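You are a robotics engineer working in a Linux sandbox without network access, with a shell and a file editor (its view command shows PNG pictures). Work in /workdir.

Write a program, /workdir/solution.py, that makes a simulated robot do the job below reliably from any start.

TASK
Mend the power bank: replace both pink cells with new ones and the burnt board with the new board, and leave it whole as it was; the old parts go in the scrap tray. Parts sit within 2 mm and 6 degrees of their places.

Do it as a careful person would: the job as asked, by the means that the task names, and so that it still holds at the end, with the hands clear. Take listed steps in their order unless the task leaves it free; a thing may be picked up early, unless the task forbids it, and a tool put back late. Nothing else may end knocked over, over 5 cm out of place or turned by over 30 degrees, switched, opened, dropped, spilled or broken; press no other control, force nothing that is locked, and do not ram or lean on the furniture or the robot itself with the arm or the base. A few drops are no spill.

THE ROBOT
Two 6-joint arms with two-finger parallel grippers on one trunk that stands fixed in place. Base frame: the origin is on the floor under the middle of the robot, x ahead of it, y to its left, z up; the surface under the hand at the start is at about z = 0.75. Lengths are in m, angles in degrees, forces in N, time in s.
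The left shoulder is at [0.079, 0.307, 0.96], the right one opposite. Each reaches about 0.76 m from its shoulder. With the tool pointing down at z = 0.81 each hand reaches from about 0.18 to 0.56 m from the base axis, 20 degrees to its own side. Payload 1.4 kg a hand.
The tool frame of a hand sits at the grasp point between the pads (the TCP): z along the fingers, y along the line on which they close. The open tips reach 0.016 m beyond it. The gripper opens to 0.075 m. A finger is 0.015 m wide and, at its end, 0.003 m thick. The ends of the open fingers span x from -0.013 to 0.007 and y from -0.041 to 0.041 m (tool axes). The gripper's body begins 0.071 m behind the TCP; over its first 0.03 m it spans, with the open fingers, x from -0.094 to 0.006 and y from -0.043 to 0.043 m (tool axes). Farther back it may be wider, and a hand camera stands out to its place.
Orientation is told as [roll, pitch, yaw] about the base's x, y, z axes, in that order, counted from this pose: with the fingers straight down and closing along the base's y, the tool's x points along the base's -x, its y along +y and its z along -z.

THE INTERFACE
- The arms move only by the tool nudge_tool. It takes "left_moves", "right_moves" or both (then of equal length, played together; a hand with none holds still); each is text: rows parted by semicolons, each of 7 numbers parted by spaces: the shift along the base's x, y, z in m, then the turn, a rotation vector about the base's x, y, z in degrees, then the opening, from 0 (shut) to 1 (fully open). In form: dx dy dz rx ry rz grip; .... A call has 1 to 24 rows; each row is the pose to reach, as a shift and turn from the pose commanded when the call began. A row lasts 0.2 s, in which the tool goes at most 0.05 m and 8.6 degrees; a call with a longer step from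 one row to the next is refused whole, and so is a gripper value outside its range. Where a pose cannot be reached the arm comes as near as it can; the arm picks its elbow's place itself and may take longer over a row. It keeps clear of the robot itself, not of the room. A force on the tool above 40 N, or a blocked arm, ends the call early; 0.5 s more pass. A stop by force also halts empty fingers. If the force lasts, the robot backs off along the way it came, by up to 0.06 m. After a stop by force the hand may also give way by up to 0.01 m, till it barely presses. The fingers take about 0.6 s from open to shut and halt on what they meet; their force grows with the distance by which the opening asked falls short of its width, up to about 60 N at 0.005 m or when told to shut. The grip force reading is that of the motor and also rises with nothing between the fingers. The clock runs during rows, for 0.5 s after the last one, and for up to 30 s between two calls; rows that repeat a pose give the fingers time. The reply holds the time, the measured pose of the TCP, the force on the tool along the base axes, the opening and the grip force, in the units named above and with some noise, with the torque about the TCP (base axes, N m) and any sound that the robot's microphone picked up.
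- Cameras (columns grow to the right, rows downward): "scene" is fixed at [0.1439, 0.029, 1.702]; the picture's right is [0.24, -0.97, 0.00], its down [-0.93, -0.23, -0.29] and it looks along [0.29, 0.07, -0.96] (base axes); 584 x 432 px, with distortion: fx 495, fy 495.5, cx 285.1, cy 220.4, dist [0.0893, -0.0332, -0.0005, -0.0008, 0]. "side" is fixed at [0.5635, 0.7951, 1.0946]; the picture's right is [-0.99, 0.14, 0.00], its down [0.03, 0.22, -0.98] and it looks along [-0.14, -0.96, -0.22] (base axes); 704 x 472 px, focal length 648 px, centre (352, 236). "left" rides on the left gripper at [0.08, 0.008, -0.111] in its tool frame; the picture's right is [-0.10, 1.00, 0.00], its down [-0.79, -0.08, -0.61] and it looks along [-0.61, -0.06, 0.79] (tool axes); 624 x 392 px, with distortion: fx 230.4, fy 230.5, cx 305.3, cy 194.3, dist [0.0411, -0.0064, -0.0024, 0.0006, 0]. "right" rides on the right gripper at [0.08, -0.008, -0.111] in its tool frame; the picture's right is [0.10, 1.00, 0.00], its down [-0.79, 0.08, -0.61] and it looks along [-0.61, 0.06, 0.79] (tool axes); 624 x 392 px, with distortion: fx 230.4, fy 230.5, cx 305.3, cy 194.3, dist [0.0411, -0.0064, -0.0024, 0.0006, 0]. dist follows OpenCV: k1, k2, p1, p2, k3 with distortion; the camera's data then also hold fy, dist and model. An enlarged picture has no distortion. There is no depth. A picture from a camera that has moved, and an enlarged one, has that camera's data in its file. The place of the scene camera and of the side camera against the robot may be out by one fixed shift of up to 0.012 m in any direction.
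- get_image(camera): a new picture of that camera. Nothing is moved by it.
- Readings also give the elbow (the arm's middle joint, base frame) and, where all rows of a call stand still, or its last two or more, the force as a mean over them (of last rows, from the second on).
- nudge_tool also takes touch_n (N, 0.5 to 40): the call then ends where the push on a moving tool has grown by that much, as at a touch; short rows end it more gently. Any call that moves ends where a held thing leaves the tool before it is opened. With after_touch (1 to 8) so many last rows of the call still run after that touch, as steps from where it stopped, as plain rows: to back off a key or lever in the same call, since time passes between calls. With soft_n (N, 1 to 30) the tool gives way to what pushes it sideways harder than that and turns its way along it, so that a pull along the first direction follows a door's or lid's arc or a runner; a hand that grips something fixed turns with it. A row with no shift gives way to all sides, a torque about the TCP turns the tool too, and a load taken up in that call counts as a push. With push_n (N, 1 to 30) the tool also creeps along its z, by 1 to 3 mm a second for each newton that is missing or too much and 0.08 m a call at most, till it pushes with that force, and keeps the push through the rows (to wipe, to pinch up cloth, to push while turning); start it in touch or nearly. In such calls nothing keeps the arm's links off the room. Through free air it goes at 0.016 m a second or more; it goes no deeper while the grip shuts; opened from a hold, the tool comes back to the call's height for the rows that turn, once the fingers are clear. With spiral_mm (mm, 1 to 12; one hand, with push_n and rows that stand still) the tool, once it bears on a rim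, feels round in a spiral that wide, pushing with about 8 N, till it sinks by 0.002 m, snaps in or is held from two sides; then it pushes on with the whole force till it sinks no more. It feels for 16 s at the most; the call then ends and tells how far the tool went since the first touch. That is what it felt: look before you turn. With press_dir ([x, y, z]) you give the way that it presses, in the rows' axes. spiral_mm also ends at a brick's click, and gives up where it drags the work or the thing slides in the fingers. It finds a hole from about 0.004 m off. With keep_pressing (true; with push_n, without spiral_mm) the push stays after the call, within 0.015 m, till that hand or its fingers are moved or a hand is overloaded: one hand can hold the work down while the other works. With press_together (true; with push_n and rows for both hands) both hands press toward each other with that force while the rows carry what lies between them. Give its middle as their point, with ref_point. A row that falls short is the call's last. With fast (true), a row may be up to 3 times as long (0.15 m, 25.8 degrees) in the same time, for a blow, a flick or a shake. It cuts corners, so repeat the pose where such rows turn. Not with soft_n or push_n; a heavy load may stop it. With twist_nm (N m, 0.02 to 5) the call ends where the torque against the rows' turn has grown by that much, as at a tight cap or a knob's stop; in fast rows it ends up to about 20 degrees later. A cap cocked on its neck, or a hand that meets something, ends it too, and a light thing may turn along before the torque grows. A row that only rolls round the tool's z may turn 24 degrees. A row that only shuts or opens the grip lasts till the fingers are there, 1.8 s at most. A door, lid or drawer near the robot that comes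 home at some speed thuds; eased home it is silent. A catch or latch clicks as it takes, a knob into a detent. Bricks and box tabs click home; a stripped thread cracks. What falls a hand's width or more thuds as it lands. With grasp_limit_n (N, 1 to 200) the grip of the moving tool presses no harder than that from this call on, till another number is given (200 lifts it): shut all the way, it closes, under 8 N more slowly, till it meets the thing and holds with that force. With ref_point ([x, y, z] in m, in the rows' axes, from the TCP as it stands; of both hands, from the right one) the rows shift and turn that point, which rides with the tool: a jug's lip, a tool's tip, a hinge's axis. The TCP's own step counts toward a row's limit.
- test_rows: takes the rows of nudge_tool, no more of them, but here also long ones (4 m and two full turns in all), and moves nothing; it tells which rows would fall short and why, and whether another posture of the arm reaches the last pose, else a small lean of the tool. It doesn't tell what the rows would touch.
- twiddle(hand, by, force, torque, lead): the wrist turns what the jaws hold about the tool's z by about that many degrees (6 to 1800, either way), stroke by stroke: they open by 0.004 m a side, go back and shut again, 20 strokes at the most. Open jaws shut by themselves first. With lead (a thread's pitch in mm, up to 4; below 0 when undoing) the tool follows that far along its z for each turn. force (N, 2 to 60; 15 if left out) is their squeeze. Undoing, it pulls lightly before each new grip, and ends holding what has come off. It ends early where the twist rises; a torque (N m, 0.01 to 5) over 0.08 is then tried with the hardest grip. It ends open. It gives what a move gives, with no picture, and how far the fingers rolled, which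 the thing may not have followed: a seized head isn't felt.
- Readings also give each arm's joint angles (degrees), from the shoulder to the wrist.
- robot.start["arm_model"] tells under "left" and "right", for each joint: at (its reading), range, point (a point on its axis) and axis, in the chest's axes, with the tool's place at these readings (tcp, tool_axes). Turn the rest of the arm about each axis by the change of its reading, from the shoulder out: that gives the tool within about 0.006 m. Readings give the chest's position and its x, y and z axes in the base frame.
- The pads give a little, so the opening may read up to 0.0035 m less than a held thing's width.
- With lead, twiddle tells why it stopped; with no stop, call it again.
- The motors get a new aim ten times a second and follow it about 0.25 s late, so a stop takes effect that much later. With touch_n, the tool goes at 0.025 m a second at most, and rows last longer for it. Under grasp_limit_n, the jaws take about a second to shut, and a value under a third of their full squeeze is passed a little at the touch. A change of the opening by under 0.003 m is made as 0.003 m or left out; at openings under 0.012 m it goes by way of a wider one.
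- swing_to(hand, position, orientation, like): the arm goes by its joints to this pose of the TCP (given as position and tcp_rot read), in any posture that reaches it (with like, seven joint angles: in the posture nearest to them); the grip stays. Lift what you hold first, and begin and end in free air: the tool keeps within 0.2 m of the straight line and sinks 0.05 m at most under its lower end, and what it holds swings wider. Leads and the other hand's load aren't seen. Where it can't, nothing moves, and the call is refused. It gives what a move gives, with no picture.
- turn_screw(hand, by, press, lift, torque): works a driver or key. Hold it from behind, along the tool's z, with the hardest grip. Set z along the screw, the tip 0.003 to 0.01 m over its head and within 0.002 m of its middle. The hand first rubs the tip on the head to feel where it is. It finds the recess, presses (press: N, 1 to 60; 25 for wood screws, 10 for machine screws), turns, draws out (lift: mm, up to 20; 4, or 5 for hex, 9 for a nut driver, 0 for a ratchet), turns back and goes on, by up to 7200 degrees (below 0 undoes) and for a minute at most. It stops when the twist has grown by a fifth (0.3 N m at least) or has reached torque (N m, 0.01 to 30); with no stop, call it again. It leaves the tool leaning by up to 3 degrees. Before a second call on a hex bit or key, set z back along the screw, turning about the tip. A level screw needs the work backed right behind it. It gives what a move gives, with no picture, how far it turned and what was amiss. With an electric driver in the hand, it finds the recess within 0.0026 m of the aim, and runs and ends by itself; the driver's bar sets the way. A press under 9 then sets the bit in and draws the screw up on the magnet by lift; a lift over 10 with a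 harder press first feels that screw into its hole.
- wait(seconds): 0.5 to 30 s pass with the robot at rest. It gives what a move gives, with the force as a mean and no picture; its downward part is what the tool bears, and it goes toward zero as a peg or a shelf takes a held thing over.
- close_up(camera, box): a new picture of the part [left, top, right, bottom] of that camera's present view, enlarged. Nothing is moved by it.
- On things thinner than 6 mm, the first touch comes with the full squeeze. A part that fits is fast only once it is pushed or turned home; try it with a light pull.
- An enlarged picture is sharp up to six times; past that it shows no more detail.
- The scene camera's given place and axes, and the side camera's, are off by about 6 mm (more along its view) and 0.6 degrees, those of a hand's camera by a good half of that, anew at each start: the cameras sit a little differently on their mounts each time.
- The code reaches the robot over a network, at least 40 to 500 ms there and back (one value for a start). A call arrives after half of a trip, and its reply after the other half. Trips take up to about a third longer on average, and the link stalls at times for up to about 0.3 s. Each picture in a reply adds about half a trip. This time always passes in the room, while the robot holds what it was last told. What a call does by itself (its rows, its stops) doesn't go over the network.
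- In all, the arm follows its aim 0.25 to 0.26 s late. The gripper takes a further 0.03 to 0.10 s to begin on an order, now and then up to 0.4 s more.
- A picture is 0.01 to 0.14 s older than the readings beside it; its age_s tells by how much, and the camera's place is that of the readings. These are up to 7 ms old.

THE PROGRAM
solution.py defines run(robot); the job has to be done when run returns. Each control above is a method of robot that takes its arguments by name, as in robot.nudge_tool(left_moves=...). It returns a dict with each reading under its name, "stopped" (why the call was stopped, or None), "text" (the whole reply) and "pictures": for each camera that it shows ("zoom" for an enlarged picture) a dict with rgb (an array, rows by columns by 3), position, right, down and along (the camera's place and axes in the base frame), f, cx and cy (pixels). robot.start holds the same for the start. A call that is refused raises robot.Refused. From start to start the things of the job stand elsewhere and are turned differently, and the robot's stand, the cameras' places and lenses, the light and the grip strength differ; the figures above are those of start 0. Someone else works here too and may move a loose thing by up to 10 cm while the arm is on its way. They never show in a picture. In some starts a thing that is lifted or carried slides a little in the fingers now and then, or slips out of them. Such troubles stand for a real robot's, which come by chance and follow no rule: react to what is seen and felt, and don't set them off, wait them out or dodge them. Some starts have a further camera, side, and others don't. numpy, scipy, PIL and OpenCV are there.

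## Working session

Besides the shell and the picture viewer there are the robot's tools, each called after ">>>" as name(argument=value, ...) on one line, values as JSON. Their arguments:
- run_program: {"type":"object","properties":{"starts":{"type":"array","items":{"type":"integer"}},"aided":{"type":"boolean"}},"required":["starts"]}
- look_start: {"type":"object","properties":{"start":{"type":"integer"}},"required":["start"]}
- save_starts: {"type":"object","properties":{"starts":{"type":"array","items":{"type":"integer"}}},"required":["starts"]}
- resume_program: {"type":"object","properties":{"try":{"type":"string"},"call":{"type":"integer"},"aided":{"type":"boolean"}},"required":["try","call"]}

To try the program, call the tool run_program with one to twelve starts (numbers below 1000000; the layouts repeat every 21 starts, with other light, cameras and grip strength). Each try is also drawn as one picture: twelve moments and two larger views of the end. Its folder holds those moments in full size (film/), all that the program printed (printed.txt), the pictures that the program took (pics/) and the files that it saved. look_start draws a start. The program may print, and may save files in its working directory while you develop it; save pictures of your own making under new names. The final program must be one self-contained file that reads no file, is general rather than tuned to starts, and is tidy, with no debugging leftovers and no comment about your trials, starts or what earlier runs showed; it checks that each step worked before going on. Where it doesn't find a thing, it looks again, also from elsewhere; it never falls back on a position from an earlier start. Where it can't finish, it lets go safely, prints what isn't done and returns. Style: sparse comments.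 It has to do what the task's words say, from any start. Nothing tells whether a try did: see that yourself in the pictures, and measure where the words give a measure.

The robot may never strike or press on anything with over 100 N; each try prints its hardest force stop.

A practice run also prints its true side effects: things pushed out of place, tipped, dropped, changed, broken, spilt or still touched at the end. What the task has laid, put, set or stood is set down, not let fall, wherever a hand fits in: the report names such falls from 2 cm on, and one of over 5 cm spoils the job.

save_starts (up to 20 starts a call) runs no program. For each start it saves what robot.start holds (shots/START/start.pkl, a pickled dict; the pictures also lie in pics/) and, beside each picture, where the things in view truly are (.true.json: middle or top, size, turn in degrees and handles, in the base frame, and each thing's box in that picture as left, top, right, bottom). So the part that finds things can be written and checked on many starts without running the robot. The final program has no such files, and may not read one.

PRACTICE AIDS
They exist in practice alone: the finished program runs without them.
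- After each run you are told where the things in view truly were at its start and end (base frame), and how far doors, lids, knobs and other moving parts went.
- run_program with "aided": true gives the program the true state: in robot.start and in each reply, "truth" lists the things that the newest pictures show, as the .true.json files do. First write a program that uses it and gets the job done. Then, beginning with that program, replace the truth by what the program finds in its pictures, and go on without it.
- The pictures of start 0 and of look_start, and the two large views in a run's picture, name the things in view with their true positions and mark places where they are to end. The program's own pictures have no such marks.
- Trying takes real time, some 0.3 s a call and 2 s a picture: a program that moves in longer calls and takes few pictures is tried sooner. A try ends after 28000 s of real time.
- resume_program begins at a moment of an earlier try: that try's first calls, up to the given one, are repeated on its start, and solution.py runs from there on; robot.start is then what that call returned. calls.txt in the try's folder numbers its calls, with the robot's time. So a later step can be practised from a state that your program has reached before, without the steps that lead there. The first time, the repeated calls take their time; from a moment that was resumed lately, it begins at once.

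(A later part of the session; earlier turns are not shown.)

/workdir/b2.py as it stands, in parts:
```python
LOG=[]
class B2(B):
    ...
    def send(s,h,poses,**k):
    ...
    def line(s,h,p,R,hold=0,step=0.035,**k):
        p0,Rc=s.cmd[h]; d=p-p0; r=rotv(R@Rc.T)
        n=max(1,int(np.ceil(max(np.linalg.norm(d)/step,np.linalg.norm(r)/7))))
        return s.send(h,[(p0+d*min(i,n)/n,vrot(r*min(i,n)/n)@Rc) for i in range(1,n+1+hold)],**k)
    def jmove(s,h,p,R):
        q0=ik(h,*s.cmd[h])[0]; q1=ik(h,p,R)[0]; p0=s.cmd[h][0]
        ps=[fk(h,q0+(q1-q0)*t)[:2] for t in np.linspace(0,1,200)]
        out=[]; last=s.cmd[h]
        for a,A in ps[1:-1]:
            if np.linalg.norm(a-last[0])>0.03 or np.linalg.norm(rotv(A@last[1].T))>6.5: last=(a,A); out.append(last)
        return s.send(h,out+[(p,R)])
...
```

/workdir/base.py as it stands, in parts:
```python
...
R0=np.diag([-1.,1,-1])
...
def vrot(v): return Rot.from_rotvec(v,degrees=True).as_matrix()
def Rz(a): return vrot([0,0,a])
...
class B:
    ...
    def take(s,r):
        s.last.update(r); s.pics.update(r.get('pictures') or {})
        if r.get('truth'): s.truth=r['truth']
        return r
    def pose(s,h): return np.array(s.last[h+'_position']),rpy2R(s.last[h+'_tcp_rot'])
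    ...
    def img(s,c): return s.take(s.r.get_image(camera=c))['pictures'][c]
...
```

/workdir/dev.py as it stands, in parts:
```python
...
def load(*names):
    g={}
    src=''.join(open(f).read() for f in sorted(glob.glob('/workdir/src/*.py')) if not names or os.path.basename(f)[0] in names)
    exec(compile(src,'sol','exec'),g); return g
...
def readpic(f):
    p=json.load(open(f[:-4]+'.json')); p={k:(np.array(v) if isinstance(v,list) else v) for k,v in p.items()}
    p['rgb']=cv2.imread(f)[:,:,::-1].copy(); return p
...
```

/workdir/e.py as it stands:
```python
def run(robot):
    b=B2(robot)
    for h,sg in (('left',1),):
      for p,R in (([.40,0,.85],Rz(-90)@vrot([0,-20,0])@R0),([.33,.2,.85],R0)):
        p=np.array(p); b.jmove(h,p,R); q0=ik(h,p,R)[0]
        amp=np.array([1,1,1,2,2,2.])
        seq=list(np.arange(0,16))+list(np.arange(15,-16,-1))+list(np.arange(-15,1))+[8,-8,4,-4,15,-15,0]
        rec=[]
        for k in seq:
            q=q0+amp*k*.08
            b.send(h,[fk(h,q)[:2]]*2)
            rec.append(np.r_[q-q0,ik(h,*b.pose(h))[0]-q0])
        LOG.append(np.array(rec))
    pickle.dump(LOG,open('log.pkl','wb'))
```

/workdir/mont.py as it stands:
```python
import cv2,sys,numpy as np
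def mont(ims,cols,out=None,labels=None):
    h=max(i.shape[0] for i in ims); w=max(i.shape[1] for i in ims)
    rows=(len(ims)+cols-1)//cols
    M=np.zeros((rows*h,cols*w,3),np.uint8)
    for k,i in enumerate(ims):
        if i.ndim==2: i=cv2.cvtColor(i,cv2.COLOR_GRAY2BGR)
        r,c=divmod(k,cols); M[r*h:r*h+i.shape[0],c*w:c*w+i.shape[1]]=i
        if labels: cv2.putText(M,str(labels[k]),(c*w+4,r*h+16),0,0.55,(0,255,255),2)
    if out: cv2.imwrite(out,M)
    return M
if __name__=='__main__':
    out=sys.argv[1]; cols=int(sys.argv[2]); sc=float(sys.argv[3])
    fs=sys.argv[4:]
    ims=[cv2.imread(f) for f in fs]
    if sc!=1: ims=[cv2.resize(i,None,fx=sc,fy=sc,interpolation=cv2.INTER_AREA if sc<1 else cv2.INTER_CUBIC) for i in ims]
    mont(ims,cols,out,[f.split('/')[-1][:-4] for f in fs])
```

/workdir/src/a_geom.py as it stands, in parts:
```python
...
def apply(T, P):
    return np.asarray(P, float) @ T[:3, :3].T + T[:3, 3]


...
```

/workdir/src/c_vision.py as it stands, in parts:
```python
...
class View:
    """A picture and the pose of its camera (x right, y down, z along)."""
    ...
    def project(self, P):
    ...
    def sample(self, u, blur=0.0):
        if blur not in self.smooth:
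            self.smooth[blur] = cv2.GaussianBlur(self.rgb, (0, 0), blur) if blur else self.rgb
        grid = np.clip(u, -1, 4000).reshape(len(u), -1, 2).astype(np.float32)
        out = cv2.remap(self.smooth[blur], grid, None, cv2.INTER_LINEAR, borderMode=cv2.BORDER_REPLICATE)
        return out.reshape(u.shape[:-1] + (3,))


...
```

>>> run_program(starts=[9,18])

```text
start 9: the program crashed; ended at 73 s after 70 calls; force stops 0; side effects: none; picture: runs/014_start9/film.png
truly, at the start (base frame, m): power bank case middle [0.412, -0.057, 0.763], turned -92.0 degrees; new board middle [0.439, 0.094, 0.766], turned -70.0 degrees; new green cell middle [0.559, -0.13, 0.759], turned 34.0 degrees; new green cell middle [0.282, 0.107, 0.759], turned -116.0 degrees; white power bank lid middle [0.412, -0.043, 0.768], turned -92.0 degrees; burnt board middle [0.413, -0.006, 0.763], turned -92.0 degrees; scrap tray top [0.405, -0.215, 0.754], turned -90.0 degrees; red scrap tray middle [0.405, -0.215, 0.765], turned -90.0 degrees; white spares tray middle [0.414, 0.128, 0.756], turned -70.0 degrees; large water bottle middle [0.638, -0.371, 0.907], turned -50.0 degrees; blue bottle cap middle [0.638, -0.371, 1.061], turned -50.0 degrees; warmer switch middle [0.587, 0.064, 0.783], slid to -0.0 (shut 0.0, open 0.016)
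truly, at the end (base frame, m): power bank case middle [0.412, -0.057, 0.763], turned -92.0 degrees; new board middle [0.439, 0.094, 0.766], turned -70.0 degrees; new green cell middle [0.559, -0.13, 0.759], turned 34.0 degrees; new green cell middle [0.282, 0.107, 0.759], turned -116.0 degrees; white power bank lid middle [0.412, -0.043, 0.768], turned -92.0 degrees; burnt board middle [0.413, -0.006, 0.763], turned -92.0 degrees; scrap tray top [0.405, -0.215, 0.754], turned -90.0 degrees; white spares tray middle [0.414, 0.128, 0.756], turned -70.0 degrees; warmer switch middle [0.587, 0.064, 0.783], slid to -0.0 (shut 0.0, open 0.016); red scrap tray middle [0.405, -0.215, 0.765], turned -90.0 degrees; screen warmer middle [0.67, 0.13, 0.785], turned -90.0 degrees; large water bottle middle [0.638, -0.371, 0.907], turned -50.0 degrees; blue bottle cap middle [0.638, -0.371, 1.061], turned -50.0 degrees; white glue spreader middle [0.75, -0.111, 0.753], turned -82.0 degrees
truly, parts that move: warmer switch slides from 0 (shut) to 16 (open) mm: -0 at the start, -0 to -0 on the way, -0 at the end
Traceback (most recent call last):
  File "solution.py", line 110, in run
    b.send(h,[fk(h,q)[:2]]*2)
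    ~~~~~~^^^^^^^^^^^^^^^^^^^
  File "solution.py", line 82, in send
    r=s.take(s.r.nudge_tool(**{h+'_moves':'; '.join(' '.join('%.6f'%x for x in q) for q in rows)},**k))
             ~~~~~~~~~~~~~~^^^^^^^^^^^^^^^^^^^^^^^^^^^^^^^^^^^^^^^^^^^^^^^^^^^^^^^^^^^^^^^^^^^^^^^^^^^
Refused: row 1 steps farther than a row can; nothing moved

start 18: the program crashed; ended at 79 s after 70 calls; force stops 0; side effects: none; picture: runs/014_start18/film.png
truly, at the start (base frame, m): power bank case middle [0.378, 0.004, 0.763], turned -54.0 degrees; new board middle [0.367, 0.125, 0.766], turned -90.0 degrees; new green cell middle [0.464, 0.232, 0.759], turned -93.0 degrees; new green cell middle [0.276, 0.294, 0.759], turned -132.0 degrees; white power bank lid middle [0.37, 0.016, 0.768], turned -54.0 degrees; burnt board middle [0.348, 0.046, 0.763], turned -54.0 degrees; scrap tray top [0.355, -0.165, 0.754], turned -90.0 degrees; white spares tray middle [0.355, 0.165, 0.756], turned -90.0 degrees; red scrap tray middle [0.355, -0.165, 0.765], turned -90.0 degrees; warmer switch middle [0.537, 0.114, 0.783], slid to -0.0 (shut 0.0, open 0.016); blue bottle cap middle [0.588, -0.321, 1.061], turned -50.0 degrees; large water bottle middle [0.588, -0.321, 0.907], turned -50.0 degrees; screen warmer middle [0.62, 0.18, 0.785], turned -90.0 degrees; blue opening pick middle [0.539, 0.335, 0.75], turned -81.0 degrees; blue opening pick middle [0.579, 0.336, 0.75], turned -100.0 degrees; clear beaker middle [0.545, 0.455, 0.853], turned -90.0 degrees
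truly, at the end (base frame, m): power bank case middle [0.378, 0.004, 0.763], turned -54.0 degrees; new board middle [0.367, 0.125, 0.766], turned -90.0 degrees; new green cell middle [0.464, 0.232, 0.759], turned -93.0 degrees; new green cell middle [0.276, 0.294, 0.759], turned -132.0 degrees; white power bank lid middle [0.37, 0.016, 0.768], turned -54.0 degrees; burnt board middle [0.348, 0.046, 0.763], turned -54.0 degrees; scrap tray top [0.355, -0.165, 0.754], turned -90.0 degrees; white spares tray middle [0.355, 0.165, 0.756], turned -90.0 degrees; red scrap tray middle [0.355, -0.165, 0.765], turned -90.0 degrees; warmer switch middle [0.537, 0.114, 0.783], slid to -0.0 (shut 0.0, open 0.016); screen warmer middle [0.62, 0.18, 0.785], turned -90.0 degrees; white glue spreader middle [0.7, -0.061, 0.753], turned -82.0 degrees; blue bottle cap middle [0.588, -0.321, 1.061], turned -50.0 degrees; large water bottle middle [0.588, -0.321, 0.907], turned -50.0 degrees; blue opening pick middle [0.539, 0.335, 0.75], turned -81.0 degrees; blue opening pick middle [0.579, 0.336, 0.75], turned -100.0 degrees
truly, parts that move: warmer switch slides from 0 (shut) to 16 (open) mm: -0 at the start, -0 to -0 on the way, -0 at the end
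Traceback (most recent call last):
  File "solution.py", line 110, in run
    b.send(h,[fk(h,q)[:2]]*2)
    ~~~~~~^^^^^^^^^^^^^^^^^^^
  File "solution.py", line 82, in send
    r=s.take(s.r.nudge_tool(**{h+'_moves':'; '.join(' '.join('%.6f'%x for x in q) for q in rows)},**k))
             ~~~~~~~~~~~~~~^^^^^^^^^^^^^^^^^^^^^^^^^^^^^^^^^^^^^^^^^^^^^^^^^^^^^^^^^^^^^^^^^^^^^^^^^^^
Refused: row 1 steps farther than a row can; nothing moved
```

```bash
cd /workdir && sed -i 's/b.send(h,\[fk(h,q)\[:2\]\]\*2)/b.line(h,*fk(h,q)[:2],hold=1)/' e.py && cat base.py b2.py e.py > solution.py
```

```text
(no output)
```

>>> run_program(starts=[9,18], aided=true)

```text
start 9: the program ran to its end; ended at 150 s after 142 calls; force stops 0; side effects: none; picture: runs/015_start9/film.png
truly, at the start (base frame, m): power bank case middle [0.412, -0.057, 0.763], turned -92.0 degrees; new board middle [0.439, 0.094, 0.766], turned -70.0 degrees; new green cell middle [0.559, -0.13, 0.759], turned 34.0 degrees; new green cell middle [0.282, 0.107, 0.759], turned -116.0 degrees; white power bank lid middle [0.412, -0.043, 0.768], turned -92.0 degrees; burnt board middle [0.413, -0.006, 0.763], turned -92.0 degrees; scrap tray top [0.405, -0.215, 0.754], turned -90.0 degrees; red scrap tray middle [0.405, -0.215, 0.765], turned -90.0 degrees; white spares tray middle [0.414, 0.128, 0.756], turned -70.0 degrees; large water bottle middle [0.638, -0.371, 0.907], turned -50.0 degrees; blue bottle cap middle [0.638, -0.371, 1.061], turned -50.0 degrees; warmer switch middle [0.587, 0.064, 0.783], slid to -0.0 (shut 0.0, open 0.016)
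truly, at the end (base frame, m): power bank case middle [0.412, -0.057, 0.763], turned -92.0 degrees; new board middle [0.439, 0.094, 0.766], turned -70.0 degrees; new green cell middle [0.559, -0.13, 0.759], turned 34.0 degrees; new green cell middle [0.282, 0.107, 0.759], turned -116.0 degrees; white power bank lid middle [0.412, -0.043, 0.768], turned -92.0 degrees; burnt board middle [0.413, -0.006, 0.763], turned -92.0 degrees; scrap tray top [0.405, -0.215, 0.754], turned -90.0 degrees; white spares tray middle [0.414, 0.128, 0.756], turned -70.0 degrees; red scrap tray middle [0.405, -0.215, 0.765], turned -90.0 degrees; blue opening pick middle [0.589, 0.285, 0.75], turned -81.0 degrees; warmer switch middle [0.587, 0.064, 0.783], slid to -0.0 (shut 0.0, open 0.016); clear beaker middle [0.595, 0.405, 0.853], turned -90.0 degrees; antistatic brush middle [0.518, 0.499, 0.804], turned -86.0 degrees; screen warmer middle [0.67, 0.13, 0.785], turned -90.0 degrees; large water bottle middle [0.638, -0.371, 0.907], turned -50.0 degrees; blue bottle cap middle [0.638, -0.371, 1.061], turned -50.0 degrees
truly, parts that move: warmer switch slides from 0 (shut) to 16 (open) mm: -0 at the start, -0 to -0 on the way, -0 at the end

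start 18: the program ran to its end; ended at 162 s after 142 calls; force stops 0; side effects: none; picture: runs/015_start18/film.png
truly, at the start (base frame, m): power bank case middle [0.378, 0.004, 0.763], turned -54.0 degrees; new board middle [0.367, 0.125, 0.766], turned -90.0 degrees; new green cell middle [0.464, 0.232, 0.759], turned -93.0 degrees; new green cell middle [0.276, 0.294, 0.759], turned -132.0 degrees; white power bank lid middle [0.37, 0.016, 0.768], turned -54.0 degrees; burnt board middle [0.348, 0.046, 0.763], turned -54.0 degrees; scrap tray top [0.355, -0.165, 0.754], turned -90.0 degrees; white spares tray middle [0.355, 0.165, 0.756], turned -90.0 degrees; red scrap tray middle [0.355, -0.165, 0.765], turned -90.0 degrees; warmer switch middle [0.537, 0.114, 0.783], slid to -0.0 (shut 0.0, open 0.016); blue bottle cap middle [0.588, -0.321, 1.061], turned -50.0 degrees; large water bottle middle [0.588, -0.321, 0.907], turned -50.0 degrees; screen warmer middle [0.62, 0.18, 0.785], turned -90.0 degrees; blue opening pick middle [0.539, 0.335, 0.75], turned -81.0 degrees; blue opening pick middle [0.579, 0.336, 0.75], turned -100.0 degrees; clear beaker middle [0.545, 0.455, 0.853], turned -90.0 degrees
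truly, at the end (base frame, m): power bank case middle [0.378, 0.004, 0.763], turned -54.0 degrees; new board middle [0.367, 0.125, 0.766], turned -90.0 degrees; new green cell middle [0.464, 0.232, 0.759], turned -93.0 degrees; new green cell middle [0.276, 0.294, 0.759], turned -132.0 degrees; white power bank lid middle [0.37, 0.016, 0.768], turned -54.0 degrees; burnt board middle [0.348, 0.046, 0.763], turned -54.0 degrees; scrap tray top [0.355, -0.165, 0.754], turned -90.0 degrees; white spares tray middle [0.355, 0.165, 0.756], turned -90.0 degrees; warmer switch middle [0.537, 0.114, 0.783], slid to -0.0 (shut 0.0, open 0.016); red scrap tray middle [0.355, -0.165, 0.765], turned -90.0 degrees; blue opening pick middle [0.539, 0.335, 0.75], turned -81.0 degrees; screen warmer middle [0.62, 0.18, 0.785], turned -90.0 degrees; blue opening pick middle [0.579, 0.336, 0.75], turned -100.0 degrees; clear beaker middle [0.545, 0.455, 0.853], turned -90.0 degrees; blue opening pick middle [0.619, 0.336, 0.75], turned -95.0 degrees; blue bottle cap middle [0.588, -0.321, 1.061], turned -50.0 degrees
truly, parts that move: warmer switch slides from 0 (shut) to 16 (open) mm: -0 at the start, -0 to -0 on the way, -0 at the end
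```

```bash
cd /workdir && cat > t6.py <<'EOF'
from dev import *
ims=[]
for s in (9,18):
  for rec in pickle.load(open(f'runs/015_start{s}/log.pkl','rb')):
    for j in range(6):
        im=np.full((330,330,3),255,np.uint8); sc=100 if j<3 else 50
        P=[(int(165+a*sc),int(165-b*sc)) for a,b in zip(rec[:,j],rec[:,6+j])]
        cv2.line(im,(0,330),(330,0),(200,200,200))
        n=len(P)-7
        cv2.polylines(im,[np.array(P[:n])],False,(255,150,0))
        for i,p in enumerate(P): cv2.circle(im,p,2 if i<n else 4,(0,0,0) if i<n else (0,0,255),-1)
        ims.append(im)
    e=rec[:,6:]-rec[:,:6]; print(s,'up',e[10:16].mean(0),'down',e[30:47].mean(0),'sd',e[30:47].std(0))
mont(ims,6,'v/a.png')
EOF
python3 t6.py
```

```text
9 up [-0.1  -0.28  0.02 -0.17 -0.16 -0.08] down [0.13 0.37 0.02 0.1  0.29 0.27] sd [0.08 0.09 0.14 0.21 0.19 0.13]
9 up [-0.19 -0.17 -0.07 -0.08 -0.34 -0.31] down [0.02 0.3  0.03 0.16 0.28 0.22] sd [0.09 0.11 0.11 0.12 0.12 0.11]
18 up [-0.09 -0.23 -0.02 -0.08 -0.06 -0.25] down [0.1  0.35 0.14 0.07 0.19 0.09] sd [0.08 0.11 0.25 0.24 0.14 0.14]
18 up [-0.18 -0.25  0.23 -0.19 -0.18 -0.25] down [0.1  0.23 0.12 0.12 0.39 0.14] sd [0.05 0.11 0.11 0.12 0.09 0.14]
```

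View /workdir/v/a.png

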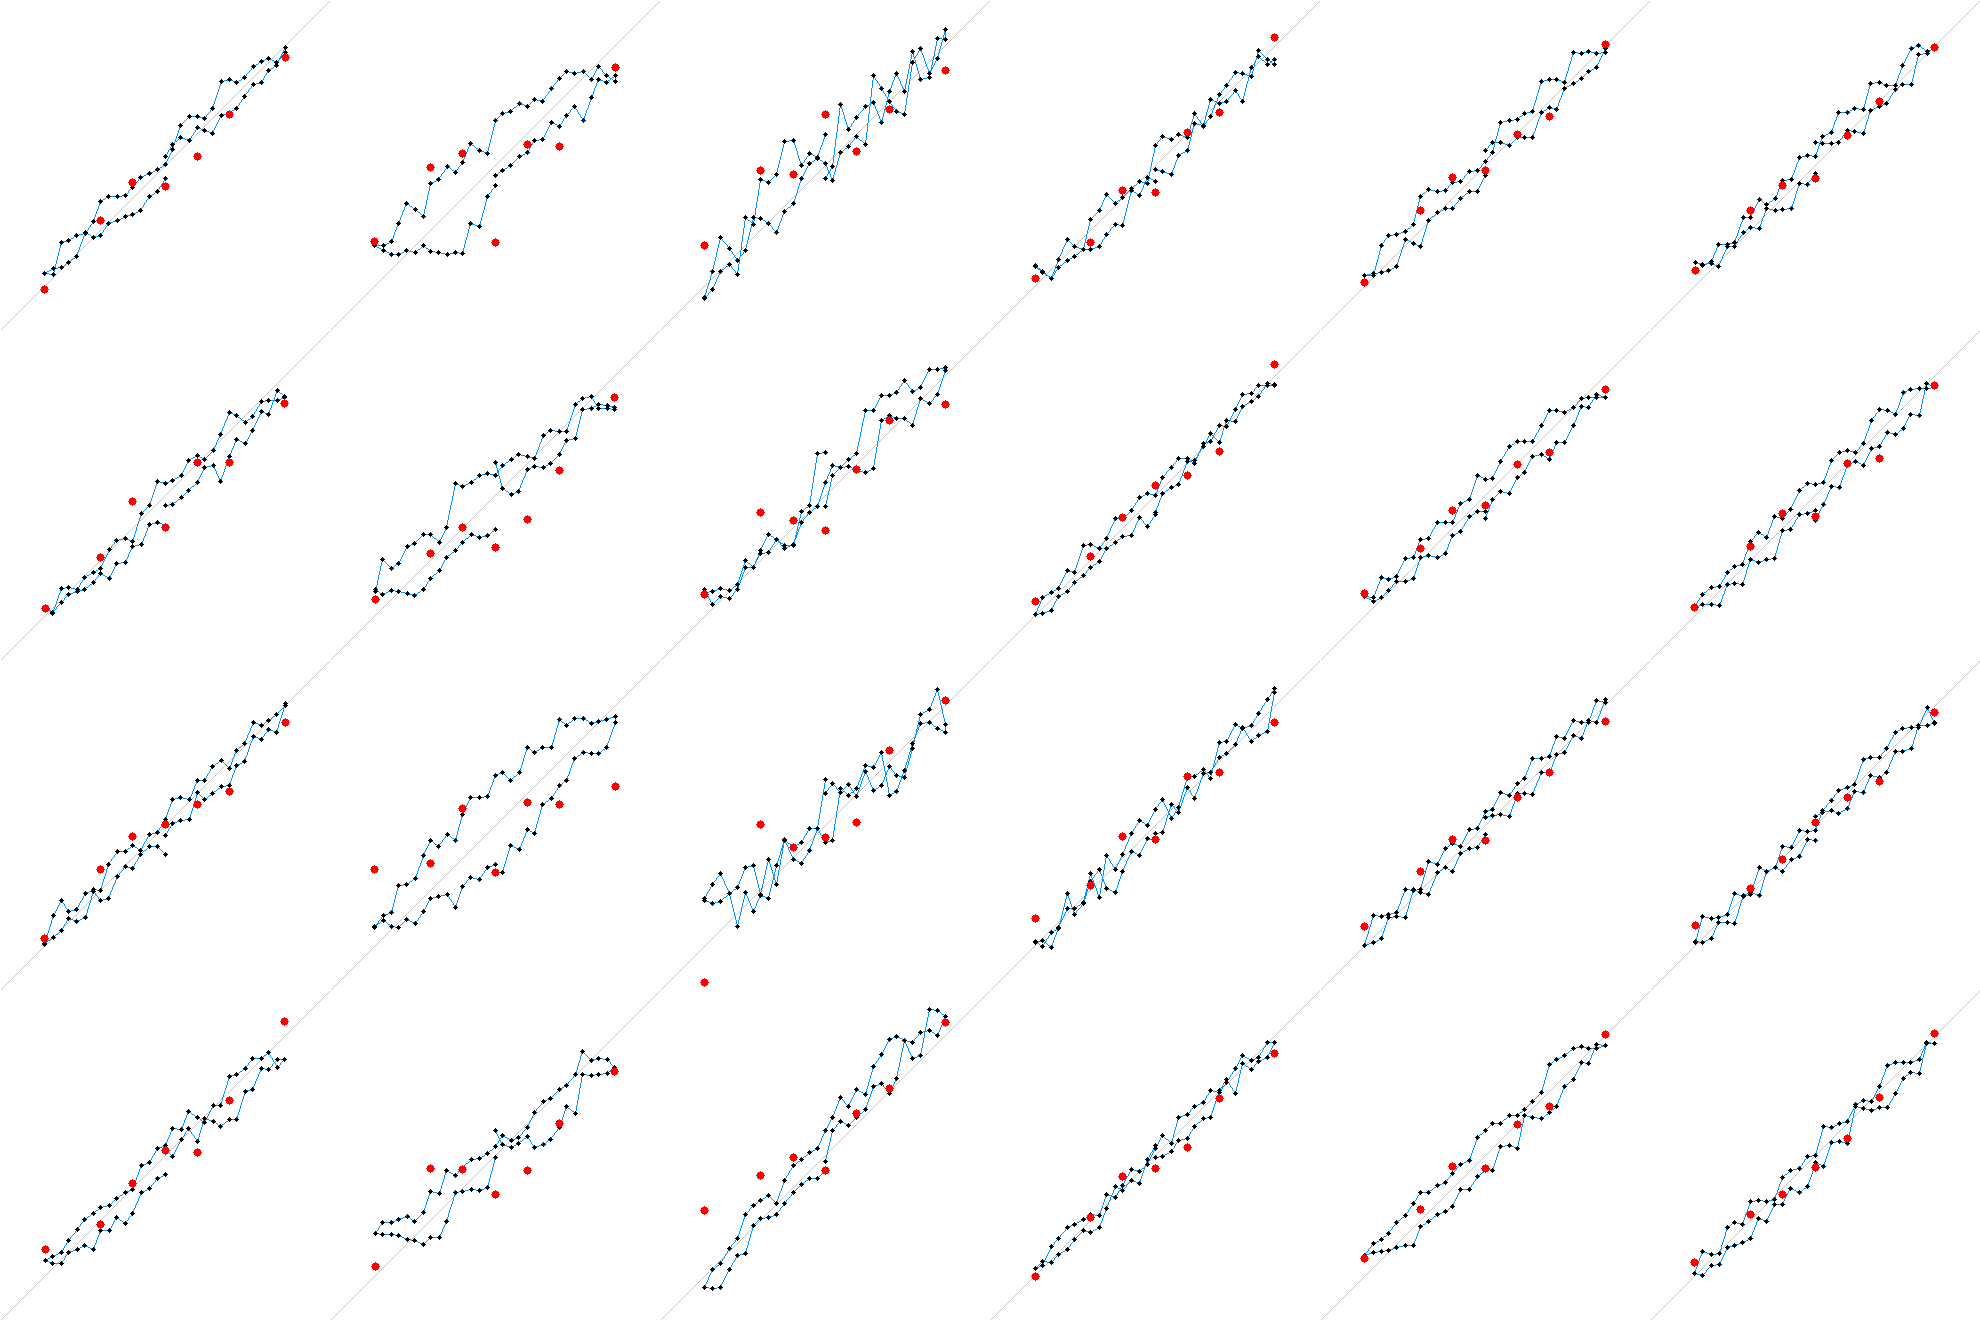

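```bash
cd /workdir && cat > e.py <<'EOF'
def run(robot):
    b=B2(robot); h='left'
    p=np.array([.40,0,.85]); R=Rz(-90)@vrot([0,-20,0])@R0
    b.jmove(h,p,R)
    def rd(): 
        a=(b.pose(h)[0]-b.cmd[h][0])*1000; return '%5.1f %5.1f %5.1f |'%tuple(a)
    for d,n in (([0,0,0],1),([0,0,-.01],1),([0,0,-.01],8),([0,0,-.002],1),([0,0,-.002],1),([0,0,-.002],6),([0,0,-.002],6),([.002,0,0],1),([.002,0,0],6),([-.002,0,0],6),([-.002,0,0],6),([0,0,.02],10),([0,0,-.02],20),([0,0,0],4)):
        p0=b.cmd[h][0]; b.send(h,[(p0+np.array(d)*(i+1)/n,R) for i in range(n)]); s=rd()
        for i in range(5): b.take(robot.wait(seconds=.5 if i<4 else 3)); s+=rd()
        print(np.array(d)*1000,n,s)
    print(b.last['text'])
EOF
cat base.py b2.py e.py > solution.py
```

```text
(no output)
```

>>> run_program(starts=[18], aided=true)

```text
start 18: the program ran to its end; ended at 147 s after 85 calls; force stops 0; side effects: none; picture: runs/016_start18/film.png
truly, at the start (base frame, m): power bank case middle [0.378, 0.004, 0.763], turned -54.0 degrees; new board middle [0.367, 0.125, 0.766], turned -90.0 degrees; new green cell middle [0.464, 0.232, 0.759], turned -93.0 degrees; new green cell middle [0.276, 0.294, 0.759], turned -132.0 degrees; white power bank lid middle [0.37, 0.016, 0.768], turned -54.0 degrees; burnt board middle [0.348, 0.046, 0.763], turned -54.0 degrees; scrap tray top [0.355, -0.165, 0.754], turned -90.0 degrees; white spares tray middle [0.355, 0.165, 0.756], turned -90.0 degrees; red scrap tray middle [0.355, -0.165, 0.765], turned -90.0 degrees; warmer switch middle [0.537, 0.114, 0.783], slid to -0.0 (shut 0.0, open 0.016); blue bottle cap middle [0.588, -0.321, 1.061], turned -50.0 degrees; large water bottle middle [0.588, -0.321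, 0.907], turned -50.0 degrees; screen warmer middle [0.62, 0.18, 0.785], turned -90.0 degrees; blue opening pick middle [0.539, 0.335, 0.75], turned -81.0 degrees; blue opening pick middle [0.579, 0.336, 0.75], turned -100.0 degrees; clear beaker middle [0.545, 0.455, 0.853], turned -90.0 degrees
truly, at the end (base frame, m): power bank case middle [0.378, 0.004, 0.763], turned -54.0 degrees; new board middle [0.367, 0.125, 0.766], turned -90.0 degrees; new green cell middle [0.464, 0.232, 0.759], turned -93.0 degrees; new green cell middle [0.276, 0.294, 0.759], turned -132.0 degrees; white power bank lid middle [0.37, 0.016, 0.768], turned -54.0 degrees; burnt board middle [0.348, 0.046, 0.763], turned -54.0 degrees; scrap tray top [0.355, -0.165, 0.754], turned -90.0 degrees; red scrap tray middle [0.355, -0.165, 0.765], turned -90.0 degrees; warmer switch middle [0.537, 0.114, 0.783], slid to -0.0 (shut 0.0, open 0.016); white spares tray middle [0.355, 0.165, 0.756], turned -90.0 degrees; screen warmer middle [0.62, 0.18, 0.785], turned -90.0 degrees; white glue spreader middle [0.7, -0.061, 0.753], turned -82.0 degrees; blue bottle cap middle [0.588, -0.321, 1.061], turned -50.0 degrees; large water bottle middle [0.588, -0.321, 0.907], turned -50.0 degrees; blue opening pick middle [0.539, 0.335, 0.75], turned -81.0 degrees; glue tin lid middle [0.77, -0.05, 0.767], turned -90.0 degrees
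truly, parts that move: warmer switch slides from 0 (shut) to 16 (open) mm: -0 at the start, -0 to -0 on the way, -0 at the end
2.0 |  0.5   0.9   2.0 |  0.5   0.9   1.9 |
[  0.   0. -10.] 1   1.0   1.0   3.0 |  0.9   1.0   3.2 |  0.9   1.0   3.1 |  0.9   1.0   3.1 |  0.8   1.0   3.0 |  0.8   1.1   2.9 |
[  0.   0. -10.] 8   1.4  -0.3   3.4 |  1.6  -0.1   3.6 |  1.6  -0.1   3.6 |  1.5  -0.1   3.5 |  1.5  -0.1   3.4 |  1.4   0.0   3.3 |
[ 0.  0. -2.] 1   1.6  -0.4   3.8 |  1.5  -0.4   3.8 |  1.5  -0.4   3.8 |  1.5  -0.3   3.7 |  1.4  -0.3   3.7 |  1.3  -0.3   3.5 |
[ 0.  0. -2.] 1   1.4  -0.2   4.4 |  1.4  -0.2   4.4 |  1.4  -0.1   4.3 |  1.3  -0.1   4.3 |  1.3  -0.1   4.2 |  1.2  -0.1   4.1 |
[ 0.  0. -2.] 6   1.3   0.2   3.5 |  1.3   0.2   3.5 |  1.3   0.2   3.4 |  1.2   0.2   3.4 |  1.2   0.3   3.3 |  1.1   0.3   3.2 |
[ 0.  0. -2.] 6   1.5   0.0   4.3 |  1.5   0.0   4.3 |  1.5   0.0   4.2 |  1.4   0.0   4.1 |  1.4   0.0   4.1 |  1.3   0.1   3.9 |
[2. 0. 0.] 1  -0.5   1.1   1.6 | -0.5   1.1   1.6 | -0.4   1.1   1.6 | -0.4   1.1   1.6 | -0.4   1.1   1.6 | -0.3   1.0   1.6 |
[2. 0. 0.] 6  -0.5   0.5   1.3 | -0.4   0.5   1.3 | -0.4   0.5   1.3 | -0.4   0.5   1.3 | -0.3   0.5   1.3 | -0.2   0.4   1.3 |
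[-2.  0.  0.] 6   1.5  -0.2   1.2 |  1.5  -0.2   1.2 |  1.4  -0.2   1.1 |  1.4  -0.2   1.1 |  1.4  -0.2   1.1 |  1.4  -0.1   1.0 |
[-2.  0.  0.] 6   1.3   0.3  -0.1 |  1.3   0.3  -0.2 |  1.2   0.3  -0.2 |  1.2   0.3  -0.2 |  1.2   0.3  -0.2 |  1.1   0.3  -0.3 |
[ 0.  0. 20.] 10  -0.5   1.9  -5.8 | -0.5   1.9  -5.8 | -0.5   1.9  -5.8 | -0.4   1.8  -5.7 | -0.4   1.8  -5.6 | -0.3   1.7  -5.4 |
[  0.   0. -20.] 20   1.6  -0.2   4.6 |  1.6  -0.2   4.6 |  1.5  -0.2   4.5 |  1.5  -0.2   4.5 |  1.4  -0.2   4.4 |  1.3  -0.1   4.2 |
[0 0 0] 4   1.3  -0.1   4.2 |  1.3   0.0   4.1 |  1.2   0.0   4.1 |  1.1  -0.0   4.1 |  1.1  -0.0   4.1 |  1.0   0.1   3.9 |
clock: 147.1
left_position: [0.401, 0.0001, 0.8259]
left_tcp_rot: [0.5, -20.3, -90.2]
left_ft_force: [0.3, 0.1, 0.7]
left_mean force: [0.05, -0.04, 0.56]
left_moment: [0.01, 0.02, 0.0]
left_gripper_width: 0.075
left_grip_force: 0.0
left_joint angles: [39.9, 40.3, 0.0, 85.0, 41.1, 74.8, -48.4]
left_elbow: [0.2059, 0.1781, 1.1608]
right_position: [0.305, -0.137, 0.9971]
right_tcp_rot: [0.5, -0.2, 0.0]
right_ft_force: [0.5, 0.1, 0.3]
right_mean force: [-0.06, 0.0, 0.01]
right_moment: [-0.02, 0.0, 0.02]
right_gripper_width: 0.075
right_grip_force: 0.1
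right_joint angles: [29.2, 12.8, 0.0, 86.4, 80.4, 89.6, 29.2]
right_elbow: [0.129, -0.2621, 1.217]
chest position: [-0.0, -0.0, 0.9602]
chest axes: [[1.0, 0.0, 0.0], [0.0, 1.0, 0.0], [0.0, 0.0, 1.0]]
```

```bash
cd /workdir
ls runs/006_start9/pics runs/006_start9/film runs/005*/pics runs/004*/pics | head -70; python3 mont.py v/a.png 3 1.1 shots/17/pics/000_scene.png shots/17/pics/000_left.png shots/17/pics/000_right.png shots/5/pics/000_scene.png shots/6/pics/000_scene.png shots/9/pics/000_side.png
```

```text
runs/004_start0/pics:
025_scene.json
025_scene.png
027_right.json
027_right.png
030_side.json
030_side.png
031_zoom.json
031_zoom.png
034_zoom.json
034_zoom.png
041_zoom.json
041_zoom.png
043_zoom.json
043_zoom.png
044_right.json
044_right.png

runs/005_start9/pics:
000_left.json
000_left.png
000_right.json
000_right.png
000_scene.json
000_scene.png
000_side.json
000_side.png
008_zoom.json
008_zoom.png
009_left.json
009_left.png
010_right.json
010_right.png
018_zoom.json
018_zoom.png
028_zoom.json
028_zoom.png
029_left.json
029_left.png
030_right.json
030_right.png

runs/006_start9/film:
00_0s.png
01_6s.png
02_6s.png
03_11s.png
04_11s.png
05_18s.png
06_18s.png
07_24s.png
08_24s.png
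09_30s.png
10_30s.png
11_31s.png

runs/006_start9/pics:
000_left.json
000_left.png
000_right.json
000_right.png
000_scene.json
000_scene.png
000_side.json
000_side.png
019_zoom.json
019_zoom.png
020_right.json
020_right.png
030_zoom.json
```

View /workdir/v/a.png

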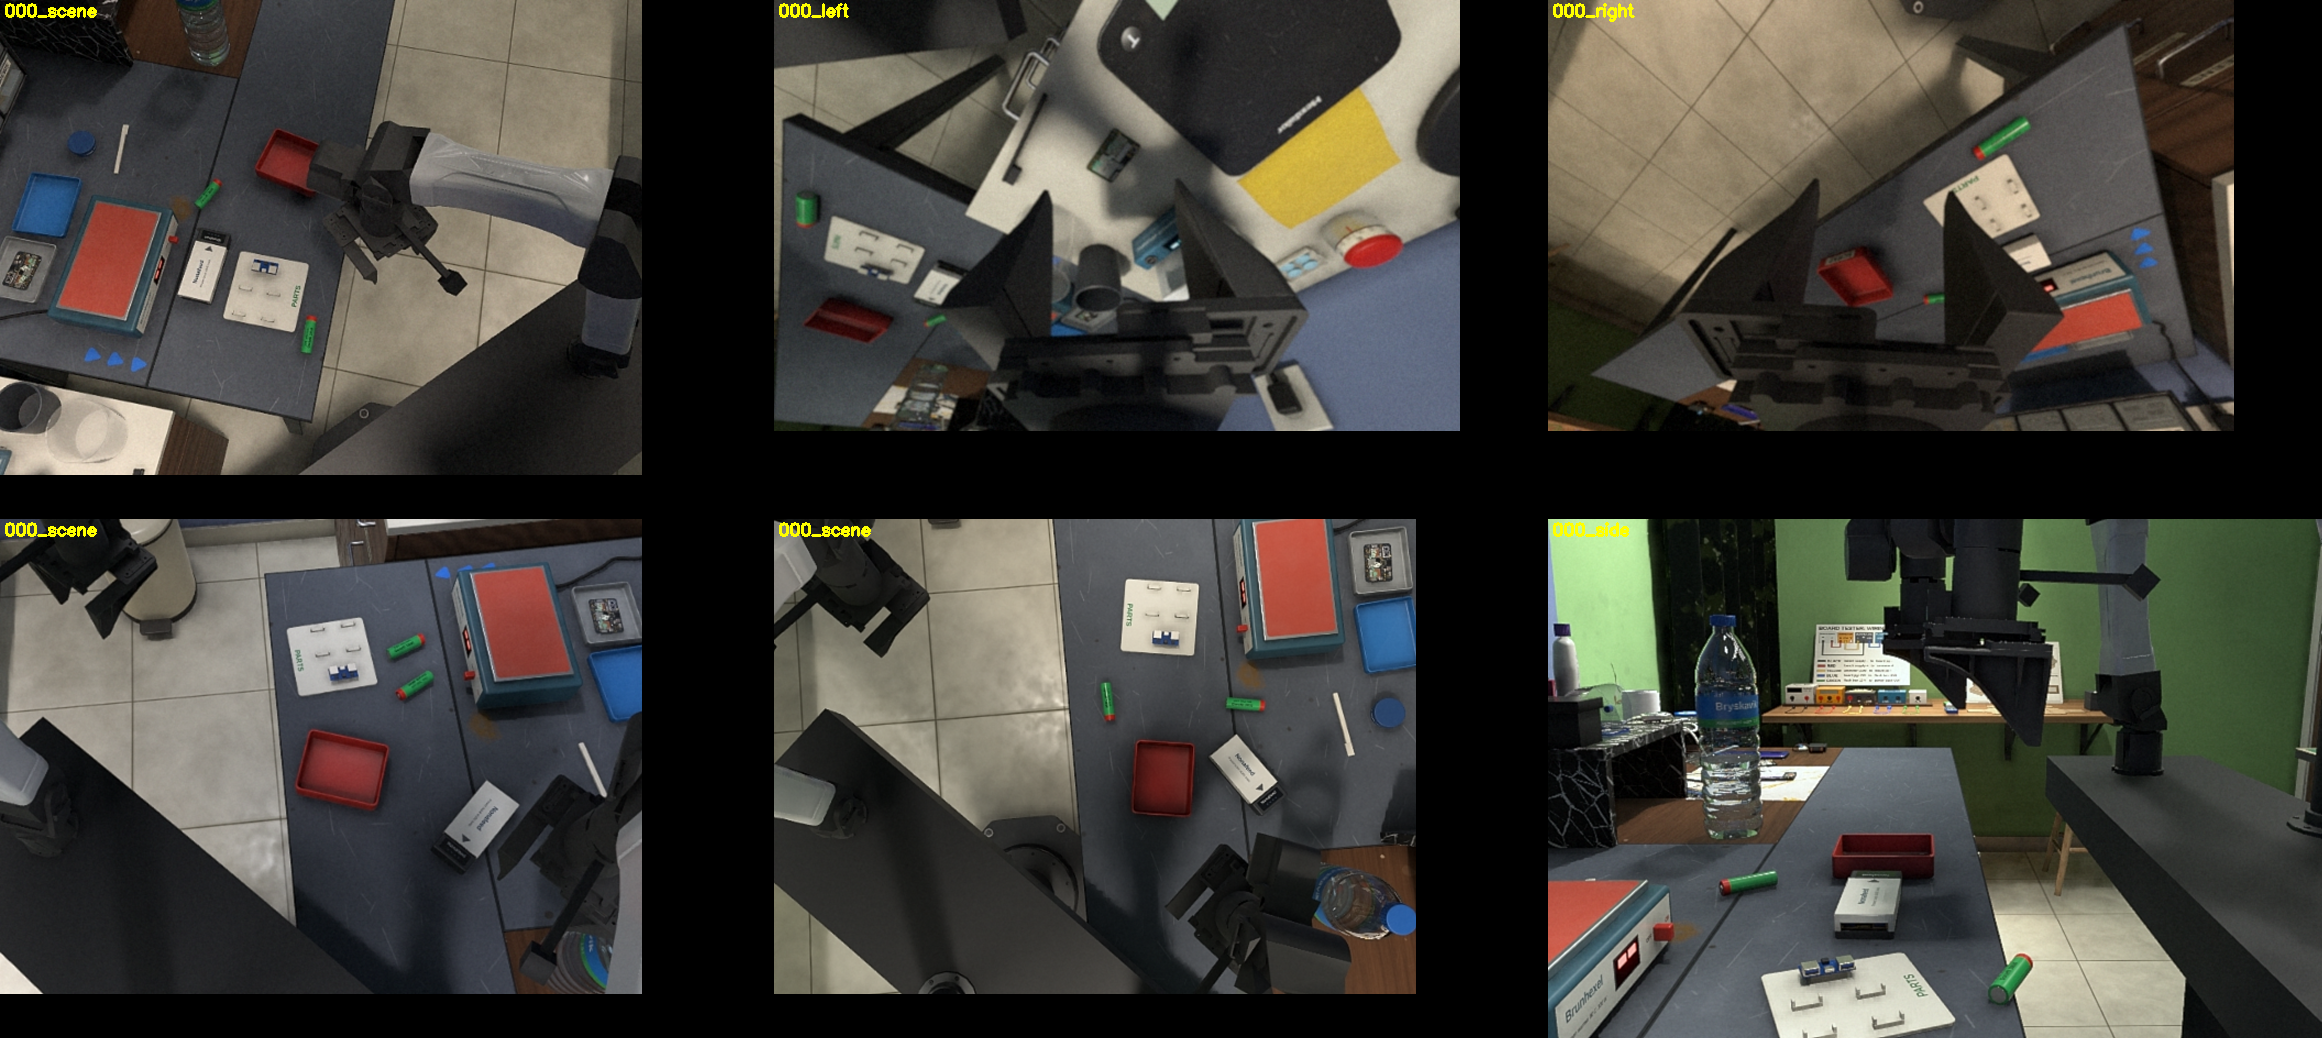

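```bash
cd /workdir && cat > e.py <<'EOF'
def run(robot):
    b=B2(robot); h='left'
    for hh in ('left','right'):
        p,R=b.pose(hh); r=b.take(robot.swing_to(hand=hh,position=list(p),orientation=list(b.last[hh+'_tcp_rot']),like=list(b.last[hh+'_joint angles']))); print(p,b.pose(hh)[0],r['clock'])
    b.jmove('right',np.array([.22,-.42,.95]),R0)
    for p,R in (([.42,.2,.84],R0),([.42,.2,.84],Rz(-90)@R0)):
        b.jmove(h,np.array(p),R); b.g[h]=1
        LOG.append((b.pose(h),b.img('side'),b.img('scene')))
    pickle.dump(LOG,open('log.pkl','wb'))
EOF
cat base.py b2.py e.py > solution.py
```

```text
(no output)
```

>>> run_program(starts=[9], aided=true)

```text
start 9: the program ran to its end; ended at 10 s after 9 calls; force stops 0; side effects: none; picture: runs/017_start9/film.png
truly, at the start (base frame, m): power bank case middle [0.412, -0.057, 0.763], turned -92.0 degrees; new board middle [0.439, 0.094, 0.766], turned -70.0 degrees; new green cell middle [0.559, -0.13, 0.759], turned 34.0 degrees; new green cell middle [0.282, 0.107, 0.759], turned -116.0 degrees; white power bank lid middle [0.412, -0.043, 0.768], turned -92.0 degrees; burnt board middle [0.413, -0.006, 0.763], turned -92.0 degrees; scrap tray top [0.405, -0.215, 0.754], turned -90.0 degrees; red scrap tray middle [0.405, -0.215, 0.765], turned -90.0 degrees; white spares tray middle [0.414, 0.128, 0.756], turned -70.0 degrees; large water bottle middle [0.638, -0.371, 0.907], turned -50.0 degrees; blue bottle cap middle [0.638, -0.371, 1.061], turned -50.0 degrees; warmer switch middle [0.587, 0.064, 0.783], slid to -0.0 (shut 0.0, open 0.016)
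truly, at the end (base frame, m): power bank case middle [0.412, -0.057, 0.763], turned -92.0 degrees; new board middle [0.439, 0.094, 0.766], turned -70.0 degrees; new green cell middle [0.559, -0.13, 0.759], turned 34.0 degrees; new green cell middle [0.282, 0.107, 0.759], turned -116.0 degrees; white power bank lid middle [0.412, -0.043, 0.768], turned -92.0 degrees; burnt board middle [0.413, -0.006, 0.763], turned -92.0 degrees; scrap tray top [0.405, -0.215, 0.754], turned -90.0 degrees; white spares tray middle [0.414, 0.128, 0.756], turned -70.0 degrees; blue opening pick middle [0.589, 0.285, 0.75], turned -81.0 degrees; warmer switch middle [0.587, 0.064, 0.783], slid to -0.0 (shut 0.0, open 0.016); screen warmer middle [0.67, 0.13, 0.785], turned -90.0 degrees; clear beaker middle [0.595, 0.405, 0.853], turned -90.0 degrees; antistatic brush middle [0.518, 0.499, 0.804], turned -86.0 degrees; red scrap tray middle [0.405, -0.215, 0.765], turned -90.0 degrees; grey tool pot middle [0.7, 0.39, 0.84], turned -90.0 degrees; water-damaged green board middle [0.605, 0.545, 0.802], turned -86.0 degrees
truly, parts that move: warmer switch slides from 0 (shut) to 16 (open) mm: -0 at the start, -0 to -0 on the way, -0 at the end
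[0.2692 0.0451 0.9692] [0.2692 0.0452 0.9692] 0.8
[ 0.3111 -0.2435  0.969 ] [ 0.3111 -0.2435  0.969 ] 1.6
```

```bash
cd /workdir && cat > t6.py <<'EOF'
from dev import *
G=load('a','c'); globals().update(G)
L=pickle.load(open('runs/017_start9/log.pkl','rb')); ims=[]
for k,((p,R),side,scene) in enumerate(L):
    v=View(side); T=pose(p,R)
    a,z=np.meshgrid(np.arange(150,-150,-.333),np.arange(-300,40,.333))
    P=np.stack([a,0*a,z] if k==0 else [0*a,a,z],-1)*MM
    im=v.sample(v.project(apply(T,P)))[:,:,::-1]; im=np.ascontiguousarray((255*(im/255)**.5).astype(np.uint8))
    for t in range(-140,150,20): cv2.line(im,(int((150-t)*3),0),(int((150-t)*3),1020),(0,255,255) if t else (0,0,255),1); cv2.putText(im,str(t),(int((150-t)*3)+2,1010),0,.45,(0,0,255))
    for t in range(-280,40,20): cv2.line(im,(0,int((t+300)*3)),(900,int((t+300)*3)),(0,255,255) if t else (0,0,255),1); cv2.putText(im,str(t),(2,int((t+300)*3)-2),0,.45,(0,0,255))
    ims.append(im)
mont(ims,2,'v/a.png')
# chest plate: triangulate by eye
ims=[]
for s in (5,6,0,17):
    v=View(readpic(f'shots/{s}/pics/000_scene.png')); im=(255*(v.rgb[:,:,::-1]/255)**.6).astype(np.uint8).copy()
    for z,c in ((.893,(0,0,255)),):
        u=v.project([[-.1,.4,z],[.12,.4,z],[.12,-.4,z],[-.1,-.4,z]]); cv2.polylines(im,[u.astype(np.int32)],True,c)
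    ims.append(im)
mont(ims,4,'v/b.png')
EOF
python3 t6.py
```

```text
(no output)
```

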